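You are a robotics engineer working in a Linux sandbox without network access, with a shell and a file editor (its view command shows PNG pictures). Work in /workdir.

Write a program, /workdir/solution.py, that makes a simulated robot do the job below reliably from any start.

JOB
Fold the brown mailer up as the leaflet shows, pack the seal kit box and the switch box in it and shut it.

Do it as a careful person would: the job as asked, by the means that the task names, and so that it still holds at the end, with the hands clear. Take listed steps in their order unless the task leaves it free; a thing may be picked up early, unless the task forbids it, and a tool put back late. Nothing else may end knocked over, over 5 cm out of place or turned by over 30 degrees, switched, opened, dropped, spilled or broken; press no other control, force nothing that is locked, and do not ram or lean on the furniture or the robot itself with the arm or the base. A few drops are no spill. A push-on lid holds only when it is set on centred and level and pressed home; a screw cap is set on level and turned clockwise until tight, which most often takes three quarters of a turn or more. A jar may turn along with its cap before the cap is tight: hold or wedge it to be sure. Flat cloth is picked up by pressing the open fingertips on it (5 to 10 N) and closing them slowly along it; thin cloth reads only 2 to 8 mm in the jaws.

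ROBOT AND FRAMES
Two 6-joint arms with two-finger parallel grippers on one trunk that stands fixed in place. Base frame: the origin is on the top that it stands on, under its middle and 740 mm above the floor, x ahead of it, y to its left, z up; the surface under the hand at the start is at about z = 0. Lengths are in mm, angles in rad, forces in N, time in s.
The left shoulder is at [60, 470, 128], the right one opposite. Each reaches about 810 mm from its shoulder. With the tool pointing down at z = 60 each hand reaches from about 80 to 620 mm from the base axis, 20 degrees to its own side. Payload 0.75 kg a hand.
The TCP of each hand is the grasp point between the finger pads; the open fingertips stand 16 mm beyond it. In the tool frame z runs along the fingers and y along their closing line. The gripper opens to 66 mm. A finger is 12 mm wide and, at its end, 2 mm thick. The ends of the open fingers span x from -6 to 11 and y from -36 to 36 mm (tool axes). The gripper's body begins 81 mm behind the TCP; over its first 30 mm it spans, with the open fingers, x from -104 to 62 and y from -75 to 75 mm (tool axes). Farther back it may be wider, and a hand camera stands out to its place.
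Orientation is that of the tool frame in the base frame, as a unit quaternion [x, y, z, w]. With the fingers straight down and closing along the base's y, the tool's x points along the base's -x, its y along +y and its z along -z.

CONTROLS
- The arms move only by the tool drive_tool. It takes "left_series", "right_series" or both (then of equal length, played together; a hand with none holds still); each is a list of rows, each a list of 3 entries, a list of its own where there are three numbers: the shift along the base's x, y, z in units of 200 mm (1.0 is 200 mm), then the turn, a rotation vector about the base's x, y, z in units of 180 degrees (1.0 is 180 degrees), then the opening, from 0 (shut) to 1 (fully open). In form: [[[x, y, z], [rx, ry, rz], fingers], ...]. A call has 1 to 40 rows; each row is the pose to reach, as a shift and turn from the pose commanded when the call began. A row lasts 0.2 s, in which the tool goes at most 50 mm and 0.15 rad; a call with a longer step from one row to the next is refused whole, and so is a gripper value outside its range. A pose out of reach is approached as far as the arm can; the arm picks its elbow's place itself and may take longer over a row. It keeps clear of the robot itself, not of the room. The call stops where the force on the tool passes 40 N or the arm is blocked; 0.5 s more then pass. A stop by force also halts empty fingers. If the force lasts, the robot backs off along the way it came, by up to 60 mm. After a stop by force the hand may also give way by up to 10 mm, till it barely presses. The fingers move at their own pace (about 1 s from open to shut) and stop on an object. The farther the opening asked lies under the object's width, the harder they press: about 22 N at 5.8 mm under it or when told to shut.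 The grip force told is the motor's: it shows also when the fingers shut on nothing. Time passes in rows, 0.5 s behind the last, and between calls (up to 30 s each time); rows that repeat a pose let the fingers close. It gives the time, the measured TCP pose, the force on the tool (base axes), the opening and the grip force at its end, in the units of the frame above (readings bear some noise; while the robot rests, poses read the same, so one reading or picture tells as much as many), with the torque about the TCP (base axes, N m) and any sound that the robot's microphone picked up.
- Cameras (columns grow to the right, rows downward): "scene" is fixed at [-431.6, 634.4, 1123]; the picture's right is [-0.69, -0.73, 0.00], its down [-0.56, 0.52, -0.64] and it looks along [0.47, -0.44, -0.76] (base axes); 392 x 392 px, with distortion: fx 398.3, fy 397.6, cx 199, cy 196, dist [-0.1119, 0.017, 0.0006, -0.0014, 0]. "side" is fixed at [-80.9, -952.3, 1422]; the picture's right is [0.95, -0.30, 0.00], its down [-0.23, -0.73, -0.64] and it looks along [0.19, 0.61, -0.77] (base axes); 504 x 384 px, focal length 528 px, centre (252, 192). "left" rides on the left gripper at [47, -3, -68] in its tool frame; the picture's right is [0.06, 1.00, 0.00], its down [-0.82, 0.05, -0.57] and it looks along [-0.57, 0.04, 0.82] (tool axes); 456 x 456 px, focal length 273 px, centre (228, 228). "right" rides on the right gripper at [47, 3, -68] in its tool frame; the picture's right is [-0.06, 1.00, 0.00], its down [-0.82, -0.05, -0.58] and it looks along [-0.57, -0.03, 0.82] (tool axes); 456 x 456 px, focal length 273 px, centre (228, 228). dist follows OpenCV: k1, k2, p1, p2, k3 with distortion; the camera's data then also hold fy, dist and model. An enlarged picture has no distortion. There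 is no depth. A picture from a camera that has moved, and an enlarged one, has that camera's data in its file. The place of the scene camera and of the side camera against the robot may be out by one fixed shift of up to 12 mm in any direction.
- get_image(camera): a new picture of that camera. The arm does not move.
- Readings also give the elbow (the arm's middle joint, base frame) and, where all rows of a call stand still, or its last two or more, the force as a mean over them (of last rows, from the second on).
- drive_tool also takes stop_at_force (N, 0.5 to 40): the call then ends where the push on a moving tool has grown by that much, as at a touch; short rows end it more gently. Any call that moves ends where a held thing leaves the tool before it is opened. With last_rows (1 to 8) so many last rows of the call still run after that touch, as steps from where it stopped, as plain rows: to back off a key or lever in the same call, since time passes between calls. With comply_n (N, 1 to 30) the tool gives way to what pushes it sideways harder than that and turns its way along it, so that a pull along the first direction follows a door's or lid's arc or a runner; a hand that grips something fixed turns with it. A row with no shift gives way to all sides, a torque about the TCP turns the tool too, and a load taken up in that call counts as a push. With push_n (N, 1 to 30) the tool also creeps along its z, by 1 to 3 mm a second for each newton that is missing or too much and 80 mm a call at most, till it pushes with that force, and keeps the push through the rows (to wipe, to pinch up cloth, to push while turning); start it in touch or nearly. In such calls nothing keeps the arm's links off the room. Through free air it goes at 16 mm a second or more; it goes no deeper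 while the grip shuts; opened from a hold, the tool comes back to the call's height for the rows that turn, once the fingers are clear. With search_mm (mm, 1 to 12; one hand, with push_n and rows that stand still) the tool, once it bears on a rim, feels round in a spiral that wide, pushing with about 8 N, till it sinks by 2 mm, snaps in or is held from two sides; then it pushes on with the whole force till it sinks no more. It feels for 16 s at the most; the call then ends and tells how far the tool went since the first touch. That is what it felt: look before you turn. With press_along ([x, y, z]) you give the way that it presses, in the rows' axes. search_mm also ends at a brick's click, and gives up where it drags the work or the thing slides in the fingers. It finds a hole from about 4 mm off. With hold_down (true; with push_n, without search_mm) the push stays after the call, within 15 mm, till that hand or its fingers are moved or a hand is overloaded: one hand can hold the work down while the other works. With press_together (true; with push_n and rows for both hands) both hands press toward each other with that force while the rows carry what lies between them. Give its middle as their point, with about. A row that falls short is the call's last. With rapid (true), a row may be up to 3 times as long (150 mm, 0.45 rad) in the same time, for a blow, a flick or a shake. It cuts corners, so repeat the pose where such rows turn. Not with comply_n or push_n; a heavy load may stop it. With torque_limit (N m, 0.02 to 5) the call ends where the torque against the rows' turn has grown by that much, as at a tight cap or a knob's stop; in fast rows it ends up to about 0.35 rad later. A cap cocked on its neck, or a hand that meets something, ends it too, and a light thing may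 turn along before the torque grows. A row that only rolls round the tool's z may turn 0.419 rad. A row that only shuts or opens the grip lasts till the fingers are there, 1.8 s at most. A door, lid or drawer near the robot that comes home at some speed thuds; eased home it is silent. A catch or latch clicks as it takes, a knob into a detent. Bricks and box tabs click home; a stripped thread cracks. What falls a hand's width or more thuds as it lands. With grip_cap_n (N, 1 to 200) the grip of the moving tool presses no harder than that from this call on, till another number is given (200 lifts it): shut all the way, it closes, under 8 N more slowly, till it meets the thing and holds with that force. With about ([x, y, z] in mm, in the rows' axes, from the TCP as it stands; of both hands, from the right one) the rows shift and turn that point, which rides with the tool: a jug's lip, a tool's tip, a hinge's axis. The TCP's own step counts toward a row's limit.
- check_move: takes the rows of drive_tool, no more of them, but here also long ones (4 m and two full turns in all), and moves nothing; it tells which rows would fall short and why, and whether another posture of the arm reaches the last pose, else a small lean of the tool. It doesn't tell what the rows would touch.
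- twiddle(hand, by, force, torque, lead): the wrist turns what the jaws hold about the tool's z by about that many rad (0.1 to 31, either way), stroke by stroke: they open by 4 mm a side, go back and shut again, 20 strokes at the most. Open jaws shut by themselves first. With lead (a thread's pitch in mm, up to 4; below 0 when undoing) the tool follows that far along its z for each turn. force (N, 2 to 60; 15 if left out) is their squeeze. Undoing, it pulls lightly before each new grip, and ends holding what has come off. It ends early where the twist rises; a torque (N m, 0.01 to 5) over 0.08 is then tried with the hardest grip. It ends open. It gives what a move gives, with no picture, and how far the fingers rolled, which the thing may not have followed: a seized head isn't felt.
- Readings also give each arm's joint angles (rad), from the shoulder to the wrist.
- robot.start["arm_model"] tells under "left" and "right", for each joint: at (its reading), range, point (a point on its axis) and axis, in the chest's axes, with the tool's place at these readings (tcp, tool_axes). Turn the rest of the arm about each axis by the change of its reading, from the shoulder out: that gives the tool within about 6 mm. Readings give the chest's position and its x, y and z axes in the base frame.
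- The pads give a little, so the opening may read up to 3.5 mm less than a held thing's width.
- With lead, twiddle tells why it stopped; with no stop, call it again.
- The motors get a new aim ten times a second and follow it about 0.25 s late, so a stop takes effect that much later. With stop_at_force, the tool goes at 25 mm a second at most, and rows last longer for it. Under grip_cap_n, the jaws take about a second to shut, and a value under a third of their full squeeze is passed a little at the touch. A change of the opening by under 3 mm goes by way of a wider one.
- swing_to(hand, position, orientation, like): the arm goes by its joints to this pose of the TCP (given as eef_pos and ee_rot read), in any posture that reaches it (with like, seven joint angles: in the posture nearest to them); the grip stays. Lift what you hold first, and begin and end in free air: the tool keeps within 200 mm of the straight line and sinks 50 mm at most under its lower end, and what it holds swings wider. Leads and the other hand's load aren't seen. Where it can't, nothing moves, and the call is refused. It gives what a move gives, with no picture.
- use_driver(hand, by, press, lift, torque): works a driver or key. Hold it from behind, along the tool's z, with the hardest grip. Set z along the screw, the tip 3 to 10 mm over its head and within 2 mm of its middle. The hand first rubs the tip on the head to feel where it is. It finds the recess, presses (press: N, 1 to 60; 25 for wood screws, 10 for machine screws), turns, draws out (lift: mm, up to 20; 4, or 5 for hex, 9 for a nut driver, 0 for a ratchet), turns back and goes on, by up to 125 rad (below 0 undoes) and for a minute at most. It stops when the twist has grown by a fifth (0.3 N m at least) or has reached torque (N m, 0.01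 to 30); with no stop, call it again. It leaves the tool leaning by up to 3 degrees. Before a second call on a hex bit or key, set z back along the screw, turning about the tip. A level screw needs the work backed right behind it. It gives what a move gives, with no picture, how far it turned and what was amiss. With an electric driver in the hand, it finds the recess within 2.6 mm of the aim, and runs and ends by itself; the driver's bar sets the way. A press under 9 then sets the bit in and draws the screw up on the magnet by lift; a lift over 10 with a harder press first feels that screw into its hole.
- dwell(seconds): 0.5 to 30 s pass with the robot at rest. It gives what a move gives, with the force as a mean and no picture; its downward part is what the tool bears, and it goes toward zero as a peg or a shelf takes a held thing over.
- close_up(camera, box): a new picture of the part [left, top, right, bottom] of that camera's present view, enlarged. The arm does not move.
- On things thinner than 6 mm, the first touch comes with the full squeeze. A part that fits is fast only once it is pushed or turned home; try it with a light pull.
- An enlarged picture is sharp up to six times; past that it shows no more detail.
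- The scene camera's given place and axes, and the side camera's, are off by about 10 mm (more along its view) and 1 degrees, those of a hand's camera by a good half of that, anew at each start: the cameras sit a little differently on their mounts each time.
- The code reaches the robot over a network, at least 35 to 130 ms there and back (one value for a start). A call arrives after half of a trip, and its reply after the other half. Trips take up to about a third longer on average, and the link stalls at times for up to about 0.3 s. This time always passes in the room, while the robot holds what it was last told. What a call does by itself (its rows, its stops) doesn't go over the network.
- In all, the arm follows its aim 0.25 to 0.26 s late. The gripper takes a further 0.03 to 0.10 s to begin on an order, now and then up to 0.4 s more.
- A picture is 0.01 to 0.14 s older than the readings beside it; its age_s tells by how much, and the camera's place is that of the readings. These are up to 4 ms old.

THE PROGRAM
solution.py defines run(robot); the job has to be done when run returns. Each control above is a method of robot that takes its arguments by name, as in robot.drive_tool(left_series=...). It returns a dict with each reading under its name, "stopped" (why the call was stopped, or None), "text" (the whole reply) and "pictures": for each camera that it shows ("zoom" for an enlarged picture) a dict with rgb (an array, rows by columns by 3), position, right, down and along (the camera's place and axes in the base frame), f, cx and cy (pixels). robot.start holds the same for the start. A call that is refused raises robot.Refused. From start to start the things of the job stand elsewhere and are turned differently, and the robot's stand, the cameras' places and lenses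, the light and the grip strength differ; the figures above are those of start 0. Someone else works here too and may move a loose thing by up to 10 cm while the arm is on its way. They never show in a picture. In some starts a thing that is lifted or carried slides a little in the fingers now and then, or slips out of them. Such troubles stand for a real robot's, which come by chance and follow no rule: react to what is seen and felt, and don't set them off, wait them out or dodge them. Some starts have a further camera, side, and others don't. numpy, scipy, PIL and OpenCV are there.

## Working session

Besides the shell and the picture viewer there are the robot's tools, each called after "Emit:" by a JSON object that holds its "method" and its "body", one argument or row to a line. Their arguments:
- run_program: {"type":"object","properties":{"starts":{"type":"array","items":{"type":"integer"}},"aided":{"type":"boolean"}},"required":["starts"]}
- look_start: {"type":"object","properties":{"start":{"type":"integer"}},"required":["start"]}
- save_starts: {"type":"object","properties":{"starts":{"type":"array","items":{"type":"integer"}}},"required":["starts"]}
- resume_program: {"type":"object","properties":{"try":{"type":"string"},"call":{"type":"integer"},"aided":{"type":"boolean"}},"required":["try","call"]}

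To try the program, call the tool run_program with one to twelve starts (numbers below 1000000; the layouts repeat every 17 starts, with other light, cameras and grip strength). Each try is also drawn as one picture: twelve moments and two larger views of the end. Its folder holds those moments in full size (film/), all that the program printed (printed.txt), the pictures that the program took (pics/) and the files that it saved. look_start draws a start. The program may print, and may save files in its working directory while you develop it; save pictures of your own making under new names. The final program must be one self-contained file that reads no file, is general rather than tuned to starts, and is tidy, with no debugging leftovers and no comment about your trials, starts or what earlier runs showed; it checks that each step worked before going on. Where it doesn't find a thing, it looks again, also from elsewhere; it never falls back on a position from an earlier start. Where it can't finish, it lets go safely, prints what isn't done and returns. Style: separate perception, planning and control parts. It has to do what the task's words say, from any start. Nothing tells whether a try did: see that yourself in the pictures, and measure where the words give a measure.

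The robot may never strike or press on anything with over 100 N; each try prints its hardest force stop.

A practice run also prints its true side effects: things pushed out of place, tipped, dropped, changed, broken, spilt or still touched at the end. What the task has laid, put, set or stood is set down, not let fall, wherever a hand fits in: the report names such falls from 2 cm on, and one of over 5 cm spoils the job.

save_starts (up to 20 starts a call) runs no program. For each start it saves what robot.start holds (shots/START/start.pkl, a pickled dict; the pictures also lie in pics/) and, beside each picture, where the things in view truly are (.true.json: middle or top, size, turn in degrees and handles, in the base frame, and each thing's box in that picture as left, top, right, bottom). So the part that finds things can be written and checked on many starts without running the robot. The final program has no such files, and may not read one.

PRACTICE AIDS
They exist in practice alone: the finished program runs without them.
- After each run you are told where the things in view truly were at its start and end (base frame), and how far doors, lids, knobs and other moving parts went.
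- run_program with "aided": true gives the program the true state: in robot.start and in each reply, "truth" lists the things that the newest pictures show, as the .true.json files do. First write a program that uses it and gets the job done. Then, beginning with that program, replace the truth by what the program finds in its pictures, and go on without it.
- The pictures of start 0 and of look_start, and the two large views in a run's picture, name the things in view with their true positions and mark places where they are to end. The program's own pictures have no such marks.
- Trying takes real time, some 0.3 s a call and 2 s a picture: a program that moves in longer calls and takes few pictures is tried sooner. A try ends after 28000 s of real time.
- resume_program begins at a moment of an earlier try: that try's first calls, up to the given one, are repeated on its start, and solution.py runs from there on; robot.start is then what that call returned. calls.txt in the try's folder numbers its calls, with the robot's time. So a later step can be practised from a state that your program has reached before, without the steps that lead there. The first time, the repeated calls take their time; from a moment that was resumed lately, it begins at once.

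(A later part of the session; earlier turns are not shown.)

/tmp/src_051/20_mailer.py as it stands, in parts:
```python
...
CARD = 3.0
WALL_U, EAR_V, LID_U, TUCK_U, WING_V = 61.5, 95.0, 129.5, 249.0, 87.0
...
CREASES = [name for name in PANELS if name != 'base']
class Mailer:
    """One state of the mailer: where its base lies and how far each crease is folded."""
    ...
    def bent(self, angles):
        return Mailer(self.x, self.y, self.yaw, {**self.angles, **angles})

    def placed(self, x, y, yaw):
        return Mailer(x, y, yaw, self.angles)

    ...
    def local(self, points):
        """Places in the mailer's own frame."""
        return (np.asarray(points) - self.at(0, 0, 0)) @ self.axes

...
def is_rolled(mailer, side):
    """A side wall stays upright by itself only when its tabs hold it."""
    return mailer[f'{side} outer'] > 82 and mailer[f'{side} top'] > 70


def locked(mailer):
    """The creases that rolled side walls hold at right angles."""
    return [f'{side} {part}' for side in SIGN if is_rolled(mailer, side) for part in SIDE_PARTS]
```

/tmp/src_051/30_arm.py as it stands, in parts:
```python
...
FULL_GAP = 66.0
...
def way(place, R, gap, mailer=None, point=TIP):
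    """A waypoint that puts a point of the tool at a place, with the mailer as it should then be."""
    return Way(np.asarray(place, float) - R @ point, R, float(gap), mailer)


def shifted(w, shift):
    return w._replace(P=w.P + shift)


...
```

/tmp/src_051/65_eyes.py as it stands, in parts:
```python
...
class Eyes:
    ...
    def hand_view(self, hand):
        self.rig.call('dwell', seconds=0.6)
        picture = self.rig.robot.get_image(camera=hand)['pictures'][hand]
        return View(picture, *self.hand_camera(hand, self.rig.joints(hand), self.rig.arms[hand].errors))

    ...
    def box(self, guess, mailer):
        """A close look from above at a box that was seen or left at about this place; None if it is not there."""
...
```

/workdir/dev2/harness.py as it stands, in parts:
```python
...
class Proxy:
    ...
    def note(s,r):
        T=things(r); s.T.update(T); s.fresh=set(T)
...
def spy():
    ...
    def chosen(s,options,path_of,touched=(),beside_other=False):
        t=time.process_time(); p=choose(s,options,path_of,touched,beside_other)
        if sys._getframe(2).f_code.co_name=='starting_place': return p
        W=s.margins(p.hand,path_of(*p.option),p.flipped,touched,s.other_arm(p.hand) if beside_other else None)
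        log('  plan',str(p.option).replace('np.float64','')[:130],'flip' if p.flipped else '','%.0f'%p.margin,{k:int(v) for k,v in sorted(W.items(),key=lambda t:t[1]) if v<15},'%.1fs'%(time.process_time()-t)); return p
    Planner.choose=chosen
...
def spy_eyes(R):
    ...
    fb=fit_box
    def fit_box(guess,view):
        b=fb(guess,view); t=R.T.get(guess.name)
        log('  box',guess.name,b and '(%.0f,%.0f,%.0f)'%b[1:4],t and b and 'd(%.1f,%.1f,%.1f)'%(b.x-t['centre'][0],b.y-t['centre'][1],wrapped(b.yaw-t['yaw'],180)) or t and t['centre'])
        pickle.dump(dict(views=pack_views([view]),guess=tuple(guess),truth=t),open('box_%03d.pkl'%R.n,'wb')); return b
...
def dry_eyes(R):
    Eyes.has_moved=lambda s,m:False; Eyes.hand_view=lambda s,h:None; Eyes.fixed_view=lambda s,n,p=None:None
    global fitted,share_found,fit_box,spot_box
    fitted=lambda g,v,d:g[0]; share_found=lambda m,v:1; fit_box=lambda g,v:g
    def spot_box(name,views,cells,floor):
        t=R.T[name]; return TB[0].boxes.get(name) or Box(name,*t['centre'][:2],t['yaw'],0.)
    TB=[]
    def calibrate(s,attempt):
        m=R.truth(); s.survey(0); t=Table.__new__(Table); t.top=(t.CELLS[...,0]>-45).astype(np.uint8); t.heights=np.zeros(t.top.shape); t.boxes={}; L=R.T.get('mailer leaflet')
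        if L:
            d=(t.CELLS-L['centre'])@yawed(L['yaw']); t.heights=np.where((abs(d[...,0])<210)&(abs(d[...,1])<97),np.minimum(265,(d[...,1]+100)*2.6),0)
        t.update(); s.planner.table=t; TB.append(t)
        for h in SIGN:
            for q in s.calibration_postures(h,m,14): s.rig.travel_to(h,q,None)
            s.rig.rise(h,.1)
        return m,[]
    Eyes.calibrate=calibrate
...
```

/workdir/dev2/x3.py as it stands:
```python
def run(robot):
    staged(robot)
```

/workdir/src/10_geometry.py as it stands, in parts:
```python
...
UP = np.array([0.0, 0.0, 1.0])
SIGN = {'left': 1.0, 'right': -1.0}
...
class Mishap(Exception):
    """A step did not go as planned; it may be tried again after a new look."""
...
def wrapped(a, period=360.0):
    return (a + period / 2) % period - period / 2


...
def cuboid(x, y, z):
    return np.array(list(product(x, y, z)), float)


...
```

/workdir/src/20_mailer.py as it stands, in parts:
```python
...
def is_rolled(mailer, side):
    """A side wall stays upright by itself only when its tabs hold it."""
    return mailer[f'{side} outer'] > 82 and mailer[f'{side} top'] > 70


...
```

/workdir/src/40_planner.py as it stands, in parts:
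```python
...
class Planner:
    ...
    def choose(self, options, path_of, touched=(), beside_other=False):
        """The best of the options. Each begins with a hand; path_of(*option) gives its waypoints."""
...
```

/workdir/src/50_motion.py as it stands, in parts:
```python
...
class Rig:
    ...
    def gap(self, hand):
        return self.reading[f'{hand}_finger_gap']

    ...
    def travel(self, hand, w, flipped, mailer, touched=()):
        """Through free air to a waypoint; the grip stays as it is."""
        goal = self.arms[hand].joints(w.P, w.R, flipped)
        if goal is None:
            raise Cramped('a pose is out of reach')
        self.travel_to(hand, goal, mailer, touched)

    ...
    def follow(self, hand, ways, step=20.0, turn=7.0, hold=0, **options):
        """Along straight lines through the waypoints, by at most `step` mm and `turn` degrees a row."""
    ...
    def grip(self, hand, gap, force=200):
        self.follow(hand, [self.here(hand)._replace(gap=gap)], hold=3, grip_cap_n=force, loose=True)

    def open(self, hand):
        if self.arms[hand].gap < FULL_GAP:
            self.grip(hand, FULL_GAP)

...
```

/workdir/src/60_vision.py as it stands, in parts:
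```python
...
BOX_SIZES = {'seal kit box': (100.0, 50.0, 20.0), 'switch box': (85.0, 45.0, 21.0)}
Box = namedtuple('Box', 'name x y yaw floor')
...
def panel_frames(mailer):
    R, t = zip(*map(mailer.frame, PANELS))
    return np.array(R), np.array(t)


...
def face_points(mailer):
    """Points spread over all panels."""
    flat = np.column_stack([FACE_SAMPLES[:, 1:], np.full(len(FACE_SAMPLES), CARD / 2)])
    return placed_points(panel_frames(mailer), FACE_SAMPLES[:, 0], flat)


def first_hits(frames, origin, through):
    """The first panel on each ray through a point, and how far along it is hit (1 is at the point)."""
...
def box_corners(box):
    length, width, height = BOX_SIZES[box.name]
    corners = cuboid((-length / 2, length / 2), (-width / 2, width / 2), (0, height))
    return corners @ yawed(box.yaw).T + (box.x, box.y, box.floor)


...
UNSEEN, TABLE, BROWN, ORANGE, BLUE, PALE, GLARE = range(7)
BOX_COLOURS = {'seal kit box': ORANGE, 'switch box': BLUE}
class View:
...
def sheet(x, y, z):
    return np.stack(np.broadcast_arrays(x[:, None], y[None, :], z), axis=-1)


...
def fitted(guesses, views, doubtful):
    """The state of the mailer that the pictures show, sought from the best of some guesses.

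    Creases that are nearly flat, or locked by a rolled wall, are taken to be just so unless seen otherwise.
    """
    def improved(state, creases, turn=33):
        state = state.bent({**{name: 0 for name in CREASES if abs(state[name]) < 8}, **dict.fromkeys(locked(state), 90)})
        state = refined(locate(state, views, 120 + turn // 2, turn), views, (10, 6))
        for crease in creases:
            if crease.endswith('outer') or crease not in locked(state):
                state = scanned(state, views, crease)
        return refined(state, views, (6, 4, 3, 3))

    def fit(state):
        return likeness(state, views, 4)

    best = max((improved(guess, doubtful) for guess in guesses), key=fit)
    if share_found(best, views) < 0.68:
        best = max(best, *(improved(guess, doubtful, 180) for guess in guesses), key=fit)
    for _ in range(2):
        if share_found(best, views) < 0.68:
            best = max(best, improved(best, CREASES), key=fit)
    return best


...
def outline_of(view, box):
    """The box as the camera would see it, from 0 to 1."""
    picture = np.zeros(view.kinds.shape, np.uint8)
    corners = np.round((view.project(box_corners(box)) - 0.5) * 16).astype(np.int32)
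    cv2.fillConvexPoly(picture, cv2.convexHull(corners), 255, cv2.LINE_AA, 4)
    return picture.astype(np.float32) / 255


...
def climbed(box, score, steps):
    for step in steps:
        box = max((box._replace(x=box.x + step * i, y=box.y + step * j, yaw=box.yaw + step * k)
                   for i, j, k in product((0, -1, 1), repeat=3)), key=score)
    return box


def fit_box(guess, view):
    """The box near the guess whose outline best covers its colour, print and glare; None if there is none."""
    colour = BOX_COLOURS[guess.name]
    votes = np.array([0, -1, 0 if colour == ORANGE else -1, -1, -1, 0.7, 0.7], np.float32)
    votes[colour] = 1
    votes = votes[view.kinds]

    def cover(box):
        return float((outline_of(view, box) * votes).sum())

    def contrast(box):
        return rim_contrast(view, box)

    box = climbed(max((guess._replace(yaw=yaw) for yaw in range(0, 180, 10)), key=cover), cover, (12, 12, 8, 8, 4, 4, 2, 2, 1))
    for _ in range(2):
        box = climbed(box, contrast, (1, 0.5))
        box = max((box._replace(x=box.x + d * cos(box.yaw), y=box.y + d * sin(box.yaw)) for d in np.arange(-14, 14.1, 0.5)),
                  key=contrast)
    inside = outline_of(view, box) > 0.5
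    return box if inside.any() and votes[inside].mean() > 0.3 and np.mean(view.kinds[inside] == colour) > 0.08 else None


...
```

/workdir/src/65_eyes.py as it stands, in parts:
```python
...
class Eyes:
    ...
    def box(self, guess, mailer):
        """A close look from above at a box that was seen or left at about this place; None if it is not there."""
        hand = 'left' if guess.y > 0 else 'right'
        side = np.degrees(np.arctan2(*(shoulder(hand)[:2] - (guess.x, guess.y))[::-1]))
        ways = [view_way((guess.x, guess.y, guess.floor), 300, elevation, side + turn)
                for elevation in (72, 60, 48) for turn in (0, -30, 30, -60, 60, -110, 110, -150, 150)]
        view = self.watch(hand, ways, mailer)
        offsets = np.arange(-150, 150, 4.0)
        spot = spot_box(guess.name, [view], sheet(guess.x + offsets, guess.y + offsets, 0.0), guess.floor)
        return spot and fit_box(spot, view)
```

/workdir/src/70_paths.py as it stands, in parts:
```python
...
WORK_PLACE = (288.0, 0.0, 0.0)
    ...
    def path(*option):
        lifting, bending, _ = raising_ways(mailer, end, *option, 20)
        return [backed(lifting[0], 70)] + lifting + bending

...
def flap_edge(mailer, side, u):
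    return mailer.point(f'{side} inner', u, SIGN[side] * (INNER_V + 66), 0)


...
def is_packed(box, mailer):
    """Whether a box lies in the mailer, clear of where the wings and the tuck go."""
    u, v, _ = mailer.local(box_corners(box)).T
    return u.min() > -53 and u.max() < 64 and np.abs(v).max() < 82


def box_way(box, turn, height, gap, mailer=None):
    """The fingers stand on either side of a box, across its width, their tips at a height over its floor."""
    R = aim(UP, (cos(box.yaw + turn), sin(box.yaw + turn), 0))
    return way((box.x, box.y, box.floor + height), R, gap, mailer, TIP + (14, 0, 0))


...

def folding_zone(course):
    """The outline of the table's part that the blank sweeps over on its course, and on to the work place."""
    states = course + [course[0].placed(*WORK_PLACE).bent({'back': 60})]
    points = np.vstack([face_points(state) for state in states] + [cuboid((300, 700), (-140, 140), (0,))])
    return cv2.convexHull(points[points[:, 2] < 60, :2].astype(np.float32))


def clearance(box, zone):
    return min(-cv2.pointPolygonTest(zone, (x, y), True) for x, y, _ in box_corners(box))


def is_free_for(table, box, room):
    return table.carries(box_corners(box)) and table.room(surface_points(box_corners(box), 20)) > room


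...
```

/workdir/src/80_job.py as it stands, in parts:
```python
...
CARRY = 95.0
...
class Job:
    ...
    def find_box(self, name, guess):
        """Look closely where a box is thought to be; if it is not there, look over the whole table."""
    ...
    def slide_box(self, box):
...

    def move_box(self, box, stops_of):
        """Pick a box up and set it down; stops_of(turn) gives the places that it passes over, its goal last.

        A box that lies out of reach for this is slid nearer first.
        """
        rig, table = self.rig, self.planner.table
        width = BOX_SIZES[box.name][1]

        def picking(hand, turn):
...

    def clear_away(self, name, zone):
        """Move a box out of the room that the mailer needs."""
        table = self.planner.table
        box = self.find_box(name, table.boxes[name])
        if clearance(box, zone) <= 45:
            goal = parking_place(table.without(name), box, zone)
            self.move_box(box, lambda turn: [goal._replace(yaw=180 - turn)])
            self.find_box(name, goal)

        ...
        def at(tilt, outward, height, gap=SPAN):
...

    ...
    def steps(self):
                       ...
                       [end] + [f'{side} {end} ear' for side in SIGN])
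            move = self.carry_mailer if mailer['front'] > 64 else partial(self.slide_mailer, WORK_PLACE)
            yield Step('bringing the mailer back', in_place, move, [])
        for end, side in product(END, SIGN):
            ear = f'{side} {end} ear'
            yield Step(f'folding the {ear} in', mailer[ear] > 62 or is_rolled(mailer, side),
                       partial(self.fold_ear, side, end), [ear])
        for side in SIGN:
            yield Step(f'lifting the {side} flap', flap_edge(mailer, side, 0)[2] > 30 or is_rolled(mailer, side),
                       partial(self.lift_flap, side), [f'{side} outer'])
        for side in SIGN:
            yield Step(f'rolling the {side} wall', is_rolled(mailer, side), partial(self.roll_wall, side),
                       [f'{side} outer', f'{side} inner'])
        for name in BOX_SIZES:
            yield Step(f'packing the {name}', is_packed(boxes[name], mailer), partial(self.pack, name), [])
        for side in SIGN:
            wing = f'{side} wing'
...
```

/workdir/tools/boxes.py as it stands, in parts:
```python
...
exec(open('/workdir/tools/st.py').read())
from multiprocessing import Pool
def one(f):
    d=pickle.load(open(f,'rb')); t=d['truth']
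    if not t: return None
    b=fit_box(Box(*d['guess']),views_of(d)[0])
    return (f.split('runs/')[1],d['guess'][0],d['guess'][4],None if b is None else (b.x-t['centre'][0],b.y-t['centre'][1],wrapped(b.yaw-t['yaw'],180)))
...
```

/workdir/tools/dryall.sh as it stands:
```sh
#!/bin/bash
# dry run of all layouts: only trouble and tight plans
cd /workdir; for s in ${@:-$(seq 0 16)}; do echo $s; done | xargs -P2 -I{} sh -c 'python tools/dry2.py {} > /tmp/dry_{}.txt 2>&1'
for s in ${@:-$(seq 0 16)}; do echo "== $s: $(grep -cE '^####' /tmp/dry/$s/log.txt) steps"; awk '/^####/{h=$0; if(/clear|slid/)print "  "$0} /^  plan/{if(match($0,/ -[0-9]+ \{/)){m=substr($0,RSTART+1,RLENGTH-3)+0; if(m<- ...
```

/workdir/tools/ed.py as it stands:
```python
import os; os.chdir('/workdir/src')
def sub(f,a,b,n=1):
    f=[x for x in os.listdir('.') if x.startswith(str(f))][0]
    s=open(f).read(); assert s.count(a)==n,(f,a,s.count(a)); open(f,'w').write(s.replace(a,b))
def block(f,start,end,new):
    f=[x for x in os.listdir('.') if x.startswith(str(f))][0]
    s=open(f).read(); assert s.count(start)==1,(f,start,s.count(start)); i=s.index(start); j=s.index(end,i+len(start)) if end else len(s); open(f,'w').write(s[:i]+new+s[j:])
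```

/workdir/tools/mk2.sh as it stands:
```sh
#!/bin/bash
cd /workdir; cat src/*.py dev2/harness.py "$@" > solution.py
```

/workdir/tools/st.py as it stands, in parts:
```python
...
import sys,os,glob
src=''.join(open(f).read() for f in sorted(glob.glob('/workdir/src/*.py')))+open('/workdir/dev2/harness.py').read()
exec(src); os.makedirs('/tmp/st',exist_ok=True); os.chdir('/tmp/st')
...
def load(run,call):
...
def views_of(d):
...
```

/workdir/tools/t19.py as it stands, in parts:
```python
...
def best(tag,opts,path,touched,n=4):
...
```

```bash
cd /workdir; cat > /tmp/e.py <<'E'
exec(open('/workdir/tools/ed.py').read())
sub(60,'''def fit_box(guess, view):
    """The box near the guess whose outline best covers its colour, print and glare; None if there is none."""
    colour = BOX_COLOURS[guess.name]
    votes = np.array([0, -1, 0 if colour == ORANGE else -1, -1, -1, 0.7, 0.7], np.float32)
    votes[colour] = 1
    votes = votes[view.kinds]
''','''def hidden_by(mailer, view, height):
    """The pixels in which the mailer hides what lies at a height."""
    rows, columns = view.kinds.shape
    pixels = sheet(np.arange(2, columns, 4.0) - view.centre[0], np.arange(2, rows, 4.0) - view.centre[1], view.f)
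    rays = pixels.reshape(-1, 3) @ view.axes.T
    through = view.position + rays * (height - view.position[2]) / np.minimum(rays[:, 2:], -1)
    hidden = first_hits(panel_frames(mailer), view.position, through)[1] < 1
    return cv2.resize(hidden.reshape(pixels.shape[:2]).T.astype(np.uint8), (columns, rows)) > 0


def fit_box(guess, view, mailer):
    """The box near the guess whose outline best covers its colour, print and glare; None if there is none.

    Glare makes orange look brown, so brown hardly counts against an orange box.
    """
    colour = BOX_COLOURS[guess.name]
    votes = np.array([0, -1, BROWNVOTE if colour == ORANGE else -1, -1, -1, 0.7, 0.7], np.float32)
    votes[colour] = 1
    votes = votes[view.kinds]
    votes[hidden_by(mailer, view, box_corners(guess)[:, 2].max()) & (view.kinds == BROWN)] = 0
''')
sub(60,"""    inside = outline_of(view, box) > 0.5
    return box if inside.any() and votes[inside].mean() > 0.3 and np.mean(view.kinds[inside] == colour) > 0.08 else None""","""    inside = (outline_of(view, box) > 0.5) & (votes != 0)
    return box if inside.any() and np.mean(votes[inside] == -1) < 0.2 and np.mean(view.kinds[inside] == colour) > 0.08 else None""")
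E
python3 /tmp/e.py; python3 - <<'E'
s=open('/workdir/tools/boxes.py').read()
s=s.replace("    b=fit_box(Box(*d['guess']),views_of(d)[0])","""    D=os.path.dirname(f); n=int(f[-7:-4]); S=sorted(glob.glob(D+'/state_*.pkl')); S=[x for x in S if int(x[-7:-4])<=n] or S[:1]
    m=Mailer(*pickle.load(open(S[-1],'rb'))['mailer'])
    b=fit_box(Box(*d['guess']),views_of(d)[0],m)""").replace("from multi","BROWNVOTE=float(os.environ.get('BV',-0.2))\nfrom multi")
open('/workdir/tools/boxes.py','w').write(s)
E
for v in -0.1 -0.3; do echo == $v; BV=$v OMP_NUM_THREADS=1 python3 tools/boxes.py new 049 050 052 054 | grep -v start38; done
```

```text
== -0.1
052_start50/box_149.pkl swit 90 [-12.  -2.  -0.]
052_start50/box_594.pkl seal 0 [-10.  -8.  -1.]
054_start35/box_614.pkl seal 3 [-10. -15. -40.]
054_start35/box_619.pkl seal 3 [-5. -3. 24.]
054_start35/box_657.pkl seal 3 [-26. -27. -90.]
553
== -0.3
052_start50/box_149.pkl swit 90 [-12.  -2.  -0.]
052_start50/box_594.pkl seal 0 [-10.  -8.  -1.]
054_start35/box_614.pkl seal 3 [-26. -26.  89.]
054_start35/box_619.pkl seal 3 [-6. -1. 22.]
054_start35/box_657.pkl seal 3 [-26. -27. -90.]
553
```

```bash
cd /workdir; cat > /tmp/e.py <<'E'
exec(open('/workdir/tools/ed.py').read())
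sub(60,"""    box = climbed(max((guess._replace(yaw=yaw) for yaw in range(0, 180, 10)), key=cover), cover, (12, 12, 8, 8, 4, 4, 2, 2, 1))
""","""    box = max((climbed(guess._replace(yaw=yaw), cover, (12, 12, 8, 8, 4, 4)) for yaw in range(0, 180, 30)), key=cover)
    box = climbed(box, cover, (4, 2, 2, 1))
""")
E
python3 /tmp/e.py; for v in -0.1 -0.3; do echo == $v; time BV=$v OMP_NUM_THREADS=1 python3 tools/boxes.py new 049 050 052 054 | grep -v start38; done 2>&1 | grep -vE 'user|sys|^$'
```

```text
== -0.1
052_start50/box_149.pkl swit 90 [-12.  -2.  -0.]
052_start50/box_594.pkl seal 0 [-10.  -8.  -1.]
553
real	1m18.014s
== -0.3
052_start39/box_172.pkl seal 0 None
052_start50/box_149.pkl swit 90 [-12.  -2.  -0.]
052_start50/box_594.pkl seal 0 [-10.  -8.  -1.]
553
real	1m18.065s
```

```bash
cd /workdir; cat > /tmp/e.py <<'E'
exec(open('/workdir/tools/ed.py').read())
sub(60,"BROWNVOTE","-0.1")
sub(65,"fit_box(spot, view)","fit_box(spot, view, mailer)")
sub(60,"""            best = max(best, improved(best, CREASES), key=fit)
    return best
""","""            best = max(best, improved(best, CREASES), key=fit)
    return best.bent(dict.fromkeys(locked(best), 90))
""")
sub(20,"mailer[f'{side} outer'] > 82 and mailer[f'{side} top'] > 70","mailer[f'{side} outer'] > 82 and mailer[f'{side} top'] + mailer[f'{side} inner'] > 140")
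sub(80,"flap_edge(mailer, side, 0)[2] > 30 or is_rolled(mailer, side),","flap_edge(mailer, side, 0)[2] > 30 or mailer[f'{side} outer'] > 40,")
block(70,"def folding_zone(course):","def is_free_for",'''def folding_zone(course):
    """Outlines of what the blank sweeps over on its course and on to the work place, and of the hands' room beside it."""
    states = course + [course[0].placed(*WORK_PLACE).bent({'back': 60})]
    swept = np.vstack([face_points(state) for state in states] + [cuboid((300, 700), (-140, 140), (0,))])
    beside = [cuboid((215, 295), (240 * s, 375 * s), (0,)) for s in SIGN.values()]
    return [cv2.convexHull(points[points[:, 2] < 60, :2].astype(np.float32)) for points in [swept] + beside]


def clearance(box, zone):
    return min(-cv2.pointPolygonTest(outline, (x, y), True) for outline in zone for x, y, _ in box_corners(box))


''')
sub(70,'''def box_way(''','''def is_inside(box, mailer):
    """Whether a box lies between the mailer's standing walls, in whatever way."""
    u, v, _ = mailer.local((box.x, box.y, 0))
    return mailer['front'] > 64 and abs(u) < WALL_U and abs(v) < EAR_V


def carrying_courses(box, stops_of):
    """The hand's turn against a box, and the places that the box passes over; the first tells which way it turns."""
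    for turn in (0, 180):
        stops = stops_of(turn)
        for spin in wrapped(stops[0].yaw - box.yaw) + np.array([0, 360, -360]):
            if abs(spin) < 225:
                yield turn, [box._replace(x=(box.x + stops[0].x) / 2, y=(box.y + stops[0].y) / 2, yaw=box.yaw + spin / 2), *stops]


def box_way(''')
block(80,"    def move_box(self, box, stops_of):","    def clear_away",'''    def within_reach(self, box):
        """Slide a box to where it can be picked up, if need be; gives the box as it then lies."""
        def path(hand, turn):
            return [box_way(box, turn, height, FULL_GAP, self.mailer) for height in (6, CARRY)]

        for _ in range(2):
            if not is_inside(box, self.mailer) and self.planner.choose(product(SIGN, (0, 180)), path, ('things',)).margin < -3:
                self.slide_box(box)
                box = self.find_box(box.name, self.planner.table.boxes[box.name])
        return box

    def box_in_view(self, hand, guess):
        return fit_box(guess, self.eyes.hand_view(hand), self.mailer)

    def move_box(self, box, stops_of):
        """Pick a box up and set it down; stops_of(turn) gives the places that it passes over, its goal last.

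        Gives the box as it is then seen. After a mishap on the way it is put back, not dropped.
        """
        rig, box = self.rig, self.within_reach(box)
        width = BOX_SIZES[box.name][1]

        def path(hand, turn, stops):
            heights = [(box, 6), (box, CARRY)] + [(stop, CARRY) for stop in stops] + [(stops[-1], 6)]
            return [box_way(at, turn, height, width + 12, self.mailer) for at, height in heights]

        plan = self.choose([(hand, *course) for hand in SIGN for course in carrying_courses(box, stops_of)], path, ('things',))
        hand, turn, stops = plan.option
        rig.open(hand)
        rig.travel(hand, box_way(box, turn, CARRY, FULL_GAP), plan.flipped, self.mailer)
        seen = self.box_in_view(hand, box)
        if seen is None or np.hypot(seen.x - box.x, seen.y - box.y) > 12:
            raise Mishap(f'the {box.name} has moved')
        box = seen._replace(yaw=box.yaw + wrapped(seen.yaw - box.yaw, 180))
        opening = width + (9 if is_inside(box, self.mailer) else 15)
        rig.follow(hand, [box_way(box, turn, height, opening) for height in (70, 40, 14, 5)])
        rig.grip(hand, 0, 18)
        try:
            self.carry_box(hand, turn, box, stops)
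        except Mishap:
            if self.holds(hand, box):
                here, above = rig.here(hand), box_way(box, turn, CARRY, 0)
                rig.follow(hand, [shifted(here, (above.P - here.P) * UP), above, box_way(box, turn, 5, 0)])
            raise
        rig.grip(hand, width + 9)
        self.planner.table.note(stops[-1])
        rig.follow(hand, [shifted(rig.here(hand), 115 * UP)], step=30)
        rig.open(hand)
        return self.box_in_view(hand, stops[-1])

    def holds(self, hand, box):
        return abs(self.rig.gap(hand) - BOX_SIZES[box.name][1]) < 6

    def carry_box(self, hand, turn, box, stops):
        """Carry a gripped box over the stops and lower it at the last, allowing for how it has slid in the fingers."""
        rig, goal = self.rig, stops[-1]
        rig.follow(hand, [box_way(at, turn, CARRY, 0) for at in (box, *stops)], step=25)
        if not self.holds(hand, box):
            raise Mishap(f'the {box.name} is not in the fingers')
        held = self.box_in_view(hand, goal._replace(floor=goal.floor + CARRY - 5)) or goal
        along = rig.here(hand).R[:, 0]
        slid = np.clip((held.x - goal.x, held.y - goal.y, 0) @ along, -8, 18) * along
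        rig.follow(hand, [shifted(box_way(goal, turn, height, 0), -slid) for height in (CARRY, 70, 25, 10, 5)])

    def pack(self, name):
        """Lay a box in the mailer, lengthwise from front to back, beside the other one."""
        table, mailer = self.planner.table, self.mailer
        box = self.find_box(name, table.boxes[name])
        across = {other.name: mailer.local((other.x, other.y, 0))[1]
                  for other in table.boxes.values() if other is box or is_packed(other, mailer)}
        own = np.sign(across.pop(name))
        side = -np.sign(*across.values()) if across else own
        places = [(-8, 230 * own), (4, 30 * side)][int(is_inside(box, mailer)):]
        seen = self.move_box(box, lambda turn: [Box(name, *mailer.at(u, v, 0)[:2], mailer.yaw - turn, CARD) for u, v in places])
        if seen is None:
            raise Mishap(f'the {name} is not where it was set down')
        table.note(seen)

''')
E
python3 /tmp/e.py; python3 - <<'E'
s=open('/workdir/dev2/harness.py').read()
s=s.replace("def fit_box(guess,view):\n        b=fb(guess,view)","def fit_box(guess,view,mailer):\n        b=fb(guess,view,mailer)").replace("fit_box=lambda g,v:g","fit_box=lambda g,v,m:g")
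s=s.replace("str(p.option).replace('np.float64','')[:130]","str([o if not isinstance(o,list) else [np.round(b[1:4]).tolist() for b in o] for o in p.option]).replace('np.float64','')[:130]")
open('/workdir/dev2/harness.py','w').write(s)
E
tools/mk2.sh dev2/x3.py; OMP_NUM_THREADS=1 N=9 timeout 570 tools/dryall.sh
```

```text
== 0: 19 steps
  #### clearing the switch box away at call 44
  #### clearing the seal kit box away at call 55
  clearing the seal kit bo  plan ['left', 0]  -100 {'reach': -100} 0.0s
  #### sliding the blank into reach at call 76
  DONE
== 1: 18 steps
  #### clearing the switch box away at call 42
  #### clearing the seal kit box away at call 53
  DONE
== 2: 19 steps
  #### clearing the seal kit box away at call 42
  #### clearing the switch box away at call 53
  #### sliding the blank into reach at call 64
  DONE
== 3: 17 steps
  #### clearing the switch box away at call 45
  DONE
== 4: 18 steps
  #### clearing the switch box away at call 43
  #### clearing the seal kit box away at call 55
  DONE
== 5: 18 steps
  #### clearing the seal kit box away at call 42
  #### clearing the switch box away at call 53
  DONE
== 6: 18 steps
  #### clearing the seal kit box away at call 45
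  #### clearing the switch box away at call 56
  DONE
== 7: 18 steps
  #### clearing the switch box away at call 48
  #### clearing the seal kit box away at call 59
  clearing the seal kit bo  plan ['left', 0]  -100 {'reach': -100} 0.0s
  DONE
== 8: 18 steps
  #### clearing the switch box away at call 47
  #### clearing the seal kit box away at call 59
  DONE
== 9: 17 steps
  #### clearing the switch box away at call 49
  DONE
== 10: 19 steps
  #### clearing the switch box away at call 42
  #### clearing the seal kit box away at call 53
  #### sliding the blank into reach at call 65
  DONE
== 11: 19 steps
  #### clearing the switch box away at call 47
  #### clearing the seal kit box away at call 58
  #### sliding the blank into reach at call 70
  DONE
== 12: 18 steps
  #### clearing the switch box away at call 43
  #### sliding the blank into reach at call 55
  packing the seal kit box  plan ['right', 0]  -38 {'joints': -38} 0.0s
  DONE
== 13: 18 steps
  #### clearing the switch box away at call 43
  #### clearing the seal kit box away at call 55
  DONE
== 14: 20 steps
  #### clearing the seal kit box away at call 48
  #### clearing the switch box away at call 60
  clearing the switch box   plan ['left', 0]  -45 {'shoulder': -44} 0.0s
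  DONE
== 15: 18 steps
  #### clearing the seal kit box away at call 42
  #### clearing the switch box away at call 54
  DONE
== 16: 18 steps
  #### clearing the switch box away at call 44
  #### clearing the seal kit box away at call 56
  DONE
```

```bash
cd /workdir; cat > /tmp/e.py <<'E'
exec(open('/workdir/tools/ed.py').read())
sub(80,"""        plan = self.choose([(hand, *course) for hand in SIGN for course in carrying_courses(box, stops_of)], path, ('things',))""","""        options = [(hand, *course) for hand in SIGN for course in carrying_courses(box, stops_of)]
        plan = self.choose(options, path, ('things',), True)""")
E
python3 /tmp/e.py; tools/mk2.sh dev2/x3.py; OMP_NUM_THREADS=1 N=9 timeout 570 tools/dryall.sh 14 7 1 9 | tr '\n' ' '; grep -h -A4 'packing' /tmp/dry/{14,7,1,9}/log.txt | grep 'plan.*\[\[' | cut -c1-200; cat src/*.py > solution.py; python3 -m pyflakes solution.py 2>&1 | head
```

```text
== 14: 20 steps   #### clearing the seal kit box away at call 48   #### clearing the switch box away at call 60   clearing the switch box   plan ['left', 0]  -45 {'shoulder': -44} 0.0s   DONE == 7: 18 steps   #### clearing the switch box away at call 48   #### clearing the seal kit box away at call 59   clearing the seal kit bo  plan ['left', 0]  -100 {'reach': -100} 0.0s   DONE == 1: 18 steps   #### clearing the switch box away at call 42   #### clearing the seal kit box away at call 53   DONE == 9: 17 steps   #### clearing the switch box away at call 49   DONE   plan ['left', 180, [[300.0, 355.0, -90.0], [280.0, 230.0, -180.0], [292.0, 30.0, -180.0]]]  -5 {'left inner': 1, 'left top': 3, 'left front ear': 6, 'lid': 6, 'left outer': 7, 'tuck': 8, 'left back 
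  plan ['left', 0, [[290.0, 405.0, 90.0], [280.0, 230.0, 0.0], [292.0, -30.0, 0.0]]]  -3 {'right inner': 3, 'right top': 5, 'lid': 6, 'right front ear': 8, 'tuck': 8, 'right outer': 10, 'right back ea
  plan ['left', 0, [[350.0, 315.0, 90.0], [280.0, 230.0, 0.0], [292.0, 30.0, 0.0]]]  -5 {'left inner': 1, 'left top': 3, 'left front ear': 6, 'lid': 6, 'left outer': 7, 'tuck': 8, 'left back ear': 9} 
  plan ['right', 0, [[350.0, -275.0, 270.0], [280.0, -230.0, 0.0], [292.0, -30.0, 0.0]]]  -3 {'right inner': 3, 'right top': 5, 'lid': 6, 'right front ear': 8, 'tuck': 8, 'right outer': 10, 'right bac
  plan ['right', 0, [[350.0, -325.0, 270.0], [280.0, -230.0, 0.0], [292.0, -30.0, 0.0]]]  -5 {'right inner': 1, 'right top': 3, 'right front ear': 6, 'lid': 6, 'right outer': 7, 'tuck': 8, 'right back
  plan ['right', 180, [[350.0, -275.0, 180.0], [280.0, -230.0, -180.0], [292.0, 30.0, -180.0]]]  -3 {'left inner': 3, 'left top': 5, 'lid': 6, 'left front ear': 8, 'tuck': 8, 'left outer': 10, 'left b
  plan ['right', 0, [[436.0, -266.0, -43.0], [280.0, -230.0, 0.0], [292.0, -30.0, 0.0]]]  -5 {'right inner': 1, 'right top': 3, 'right front ear': 6, 'lid': 6, 'right outer': 7, 'tuck': 8, 'right back
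  plan ['right', 180, [[350.0, -275.0, 180.0], [280.0, -230.0, -180.0], [292.0, 30.0, -180.0]]]  -3 {'left inner': 3, 'left top': 5, 'lid': 6, 'left front ear': 8, 'tuck': 8, 'left outer': 10, 'left b
python3.13: No module named pyflakes
```

Emit:
{"method": "run_program", "body": {
  "starts": [116,103]
}}

```text
start 116: the program ran to its end; ended at 1430 s after 872 calls; force stops 0; side effects: none; picture: runs/055_start116/film.png
truly, at the start (base frame, mm): brown mailer middle [252.0, -17.0, 2.0], turned 58.0 degrees; seal kit box middle [119.0, 280.0, 10.0], turned 3.0 degrees; brown mailer inside top [248.0, -15.0, 3.0], turned 58.0 degrees; switch box middle [182.0, 430.0, 11.0], turned 98.0 degrees; brown mailer right inner wall middle [362.0, 158.0, 2.0], turned to 0.0 degrees (shut 90.0, open 0.0); brown mailer left front ear middle [266.0, -171.0, 2.0], turned to -0.0 degrees (shut 90.0, open 0.0); brown mailer right wall top middle [342.0, 127.0, 2.0], turned to 0.0 degrees (shut 90.0, open 0.0); brown mailer right back ear middle [237.0, 137.0, 2.0], turned to 0.0 degrees (shut 90.0, open 0.0); brown mailer right lid wing middle [151.0, 180.0, 2.0], turned to 0.0 degrees (shut 90.0, open 0.0); brown mailer right outer wall middle [322.0, 95.0, 2.0], turned to 0.0 degrees (shut 90.0, open 0.0); brown mailer left inner wall middle [142.0, -192.0, 2.0], turned to 0.0 degrees (shut 90.0, open 0.0); brown mailer left wall top middle [161.0, -161.0, 2.0], turned to 0.0 degrees (shut 90.0, open 0.0)
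truly, at the end (base frame, mm): brown mailer middle [276.0, -1.0, 2.0], turned -89.0 degrees; seal kit box middle [274.0, 30.0, 13.0], turned -179.0 degrees; brown mailer inside top [280.0, -1.0, 3.0], turned -89.0 degrees; switch box middle [280.0, -31.0, 14.0], turned 0.0 degrees; brown mailer right wall top middle [278.0, -96.0, 70.0], turned to 81.3 degrees (shut 90.0, open 0.0); brown mailer left wall top middle [275.0, 94.0, 70.0], turned to 82.6 degrees (shut 90.0, open 0.0); brown mailer right lid wing middle [278.0, -87.0, 42.0], turned to 91.9 degrees (shut 90.0, open 0.0); brown mailer left lid wing middle [275.0, 85.0, 42.0], turned to 92.2 degrees (shut 90.0, open 0.0); brown mailer right front ear middle [243.0, -96.0, 35.0], turned to 89.5 degrees (shut 90.0, open 0.0); brown mailer right outer wall middle [278.0, -99.0, 36.0], turned to 89.7 degrees (shut 90.0, open 0.0); brown mailer right inner wall middle [278.0, -92.0, 37.0], turned to 98.0 degrees (shut 90.0, open 0.0); brown mailer left outer wall middle [275.0, 98.0, 36.0], turned to 89.6 degrees (shut 90.0, open 0.0); brown mailer left front ear middle [239.0, 94.0, 35.0], turned to 89.5 degrees (shut 90.0, open 0.0); brown mailer left inner wall middle [275.0, 91.0, 37.0], turned to 96.8 degrees (shut 90.0, open 0.0); brown mailer right back ear middle [311.0, -95.0, 34.0], turned to 89.6 degrees (shut 90.0, open 0.0); brown mailer left back ear middle [308.0, 95.0, 34.0], turned to 89.6 degrees (shut 90.0, open 0.0)
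truly, parts that move: brown mailer right inner wall turns from 90 (shut) to 0 (open) degrees: 0 at the start, 0 to 110 on the way, 98 at the end; brown mailer left front ear turns from 90 (shut) to 0 (open) degrees: -0 at the start, -14.2 to 143.1 on the way, 89.5 at the end; brown mailer right wall top turns from 90 (shut) to 0 (open) degrees: 0 at the start, -0.5 to 98.8 on the way, 81.3 at the end; brown mailer right back ear turns from 90 (shut) to 0 (open) degrees: 0 at the start, -12.6 to 130.4 on the way, 89.6 at the end; brown mailer right lid wing turns from 90 (shut) to 0 (open) degrees: 0 at the start, 0 to 153.6 on the way, 91.9 at the end; brown mailer right outer wall turns from 90 (shut) to 0 (open) degrees: 0 at the start, -0.2 to 90.4 on the way, 89.7 at the end; brown mailer left inner wall turns from 90 (shut) to 0 (open) degrees: 0 at the start, -0.3 to 109.6 on the way, 96.8 at the end; brown mailer left wall top turns from 90 (shut) to 0 (open) degrees: 0 at the start, -0.5 to 99.3 on the way, 82.6 at the end

start 103: the program ran to its end; ended at 1281 s after 777 calls; force stops 0; side effects: none; picture: runs/055_start103/film.png
truly, at the start (base frame, mm): brown mailer middle [82.0, 182.0, 2.0], turned -101.0 degrees; seal kit box middle [326.0, -86.0, 10.0], turned -62.0 degrees; brown mailer inside top [86.0, 181.0, 3.0], turned -101.0 degrees; switch box middle [188.0, -144.0, 11.0], turned 117.0 degrees; brown mailer right lid wing middle [246.0, 35.0, 2.0], turned to 0.0 degrees (shut 90.0, open 0.0); brown mailer tuck flap middle [356.0, 128.0, 2.0], turned to -0.0 degrees (shut 90.0, open 0.0); brown mailer lid middle [268.0, 145.0, 2.0], turned to -0.0 degrees (shut 90.0, open 0.0); brown mailer right back ear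 middle [150.0, 43.0, 2.0], turned to 0.0 degrees (shut 90.0, open 0.0); brown mailer back wall middle [176.0, 163.0, 2.0], turned to -0.0 degrees (shut 90.0, open 0.0); mailer leaflet middle [551.0, 142.0, 133.0], turned -89.0 degrees; brown mailer right outer wall middle [56.0, 52.0, 2.0], turned to 0.0 degrees (shut 90.0, open 0.0); brown mailer right wall top middle [49.0, 15.0, 2.0], turned to 0.0 degrees (shut 90.0, open 0.0); brown mailer right inner wall middle [42.0, -21.0, 2.0], turned to 0.0 degrees (shut 90.0, open 0.0); brown mailer left lid wing middle [290.0, 255.0, 2.0], turned to 0.0 degrees (shut 90.0, open 0.0); brown mailer left back ear middle [198.0, 284.0, 2.0], turned to 0.0 degrees (shut 90.0, open 0.0); brown mailer left wall top middle [115.0, 348.0, 2.0], turned to 0.0 degrees (shut 90.0, open 0.0)
truly, at the end (base frame, mm): brown mailer middle [278.0, 7.0, 2.0], turned -89.0 degrees; seal kit box middle [283.0, -26.0, 13.0], turned 180.0 degrees; brown mailer inside top [282.0, 7.0, 3.0], turned -89.0 degrees; switch box middle [280.0, 36.0, 14.0], turned 179.0 degrees; brown mailer right wall top middle [279.0, -89.0, 70.0], turned to 82.3 degrees (shut 90.0, open 0.0); brown mailer left wall top middle [278.0, 102.0, 70.0], turned to 83.0 degrees (shut 90.0, open 0.0); brown mailer right lid wing middle [280.0, -80.0, 42.0], turned to 92.1 degrees (shut 90.0, open 0.0); brown mailer left lid wing middle [278.0, 93.0, 42.0], turned to 90.8 degrees (shut 90.0, open 0.0); brown mailer right outer wall middle [279.0, -92.0, 36.0], turned to 89.6 degrees (shut 90.0, open 0.0); brown mailer right front ear middle [245.0, -89.0, 35.0], turned to 89.5 degrees (shut 90.0, open 0.0); brown mailer right inner wall middle [279.0, -85.0, 37.0],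 turned to 97.0 degrees (shut 90.0, open 0.0); brown mailer left front ear middle [243.0, 101.0, 35.0], turned to 89.5 degrees (shut 90.0, open 0.0); brown mailer left outer wall middle [278.0, 105.0, 36.0], turned to 89.6 degrees (shut 90.0, open 0.0); brown mailer left inner wall middle [278.0, 98.0, 37.0], turned to 96.4 degrees (shut 90.0, open 0.0); brown mailer right back ear middle [313.0, -88.0, 34.0], turned to 89.6 degrees (shut 90.0, open 0.0); brown mailer left back ear middle [311.0, 102.0, 34.0], turned to 89.6 degrees (shut 90.0, open 0.0)
truly, parts that move: brown mailer right lid wing turns from 90 (shut) to 0 (open) degrees: 0 at the start, 0 to 154 on the way, 92.1 at the end; brown mailer tuck flap turns from 90 (shut) to 0 (open) degrees: -0 at the start, -31.7 to 111.2 on the way, 88.5 at the end; brown mailer lid turns from 90 (shut) to 0 (open) degrees: -0 at the start, -2.2 to 91.1 on the way, 91.1 at the end; brown mailer right back ear turns from 90 (shut) to 0 (open) degrees: 0 at the start, -13.7 to 130.4 on the way, 89.6 at the end; brown mailer back wall turns from 90 (shut) to 0 (open) degrees: -0 at the start, -0 to 142.6 on the way, 91.1 at the end; brown mailer right outer wall turns from 90 (shut) to 0 (open) degrees: 0 at the start, -1.7 to 90.4 on the way, 89.6 at the end; brown mailer right wall top turns from 90 (shut) to 0 (open) degrees: 0 at the start, -0.5 to 98 on the way, 82.3 at the end; brown mailer right inner wall turns from 90 (shut) to 0 (open) degrees: 0 at the start, -0.1 to 109.5 on the way, 97 at the end
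packing the seal kit box: the seal kit box has moved
```

View /workdir/runs/055_start103/film.png

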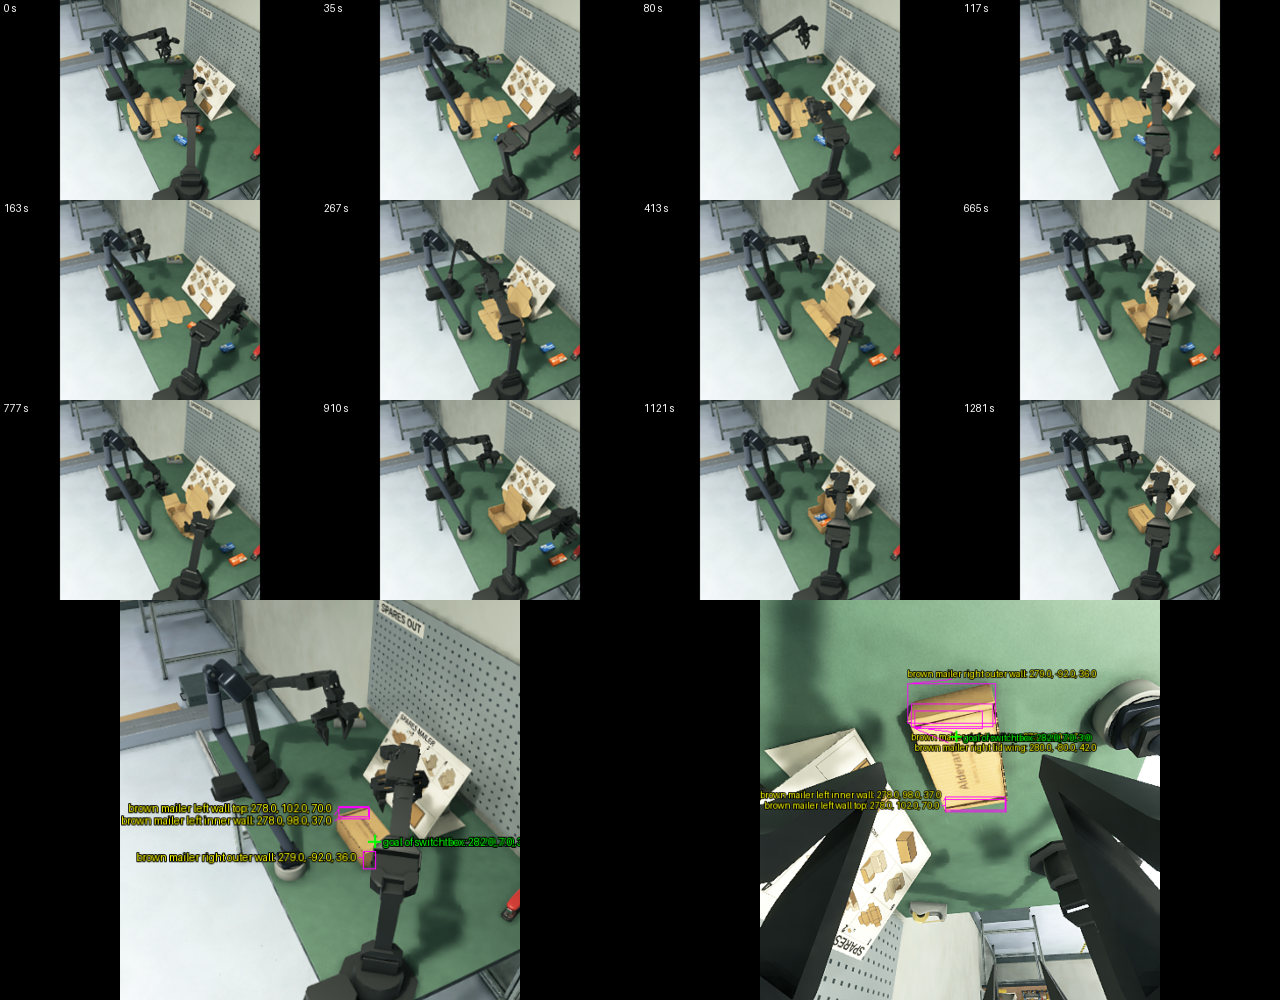

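```bash
cd /workdir; cp -r src /tmp/src_055; cp solution.py /tmp/solution_055.py; cat runs/055_start103/printed.txt runs/055_start116/printed.txt; ls runs/055_start103/pics | grep png | tail -150 | tr '\n' ' ' | sed 's/.png//g'
```

```text
packing the seal kit box: the seal kit box has moved
184_right 186_left 189_right 190_zoom 191_zoom 194_right 198_right 204_right 211_right 214_right 216_left 219_right 220_zoom 221_zoom 224_zoom 225_zoom 252_left 254_right 255_zoom 256_zoom 260_zoom 261_zoom 279_left 283_right 284_zoom 285_zoom 287_zoom 288_zoom 315_left 318_right 319_zoom 320_zoom 327_zoom 328_zoom 341_left 347_right 348_zoom 349_zoom 353_zoom 354_zoom 359_zoom 360_zoom 374_left 378_right 379_zoom 380_zoom 383_zoom 384_zoom 390_zoom 391_zoom 405_left 409_right 410_zoom 411_zoom 414_zoom 415_zoom 420_zoom 421_zoom 435_left 439_right 440_zoom 441_zoom 444_zoom 445_zoom 449_zoom 450_zoom 464_left 469_right 470_zoom 471_zoom 476_zoom 477_zoom 494_left 498_right 499_zoom 500_zoom 505_zoom 506_zoom 523_left 527_right 528_zoom 529_zoom 533_zoom 534_zoom 538_zoom 539_zoom 573_left 581_right 582_zoom 583_zoom 587_zoom 588_zoom 591_zoom 592_zoom 622_left 629_right 630_zoom 631_zoom 635_right 638_right 644_right 650_right 652_left 656_right 657_zoom 658_zoom 661_right 667_right 674_left 677_right 678_zoom 679_zoom 682_right 685_right 691_right 697_right 699_left 703_right 704_zoom 705_zoom 710_zoom 711_zoom 716_zoom 717_zoom 730_left 736_right 737_zoom 738_zoom 741_zoom 742_zoom 746_zoom 747_zoom 760_left 765_right 766_zoom 767_zoom 773_zoom 774_zoom 779_zoom 780_zoom 795_left 800_right 801_zoom 802_zoom 808_zoom 809_zoom 830_left 835_right 836_zoom 837_zoom 
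```

```bash
cd /workdir && ls && cat src/*.py | diff - solution.py && echo same && wc -l src/*.py && ls runs | tail -5
```

```text
cal.pkl
dev
dev2
fits.pkl
pics
runs
shots
solution.py
src
start0
tools
view
same
   113 src/10_geometry.py
   115 src/20_mailer.py
   138 src/30_arm.py
   171 src/40_planner.py
   167 src/50_motion.py
   436 src/60_vision.py
   194 src/65_eyes.py
   290 src/70_paths.py
   651 src/80_job.py
  2275 total
054_start46
054_start48
054_start49
055_start103
055_start116
```

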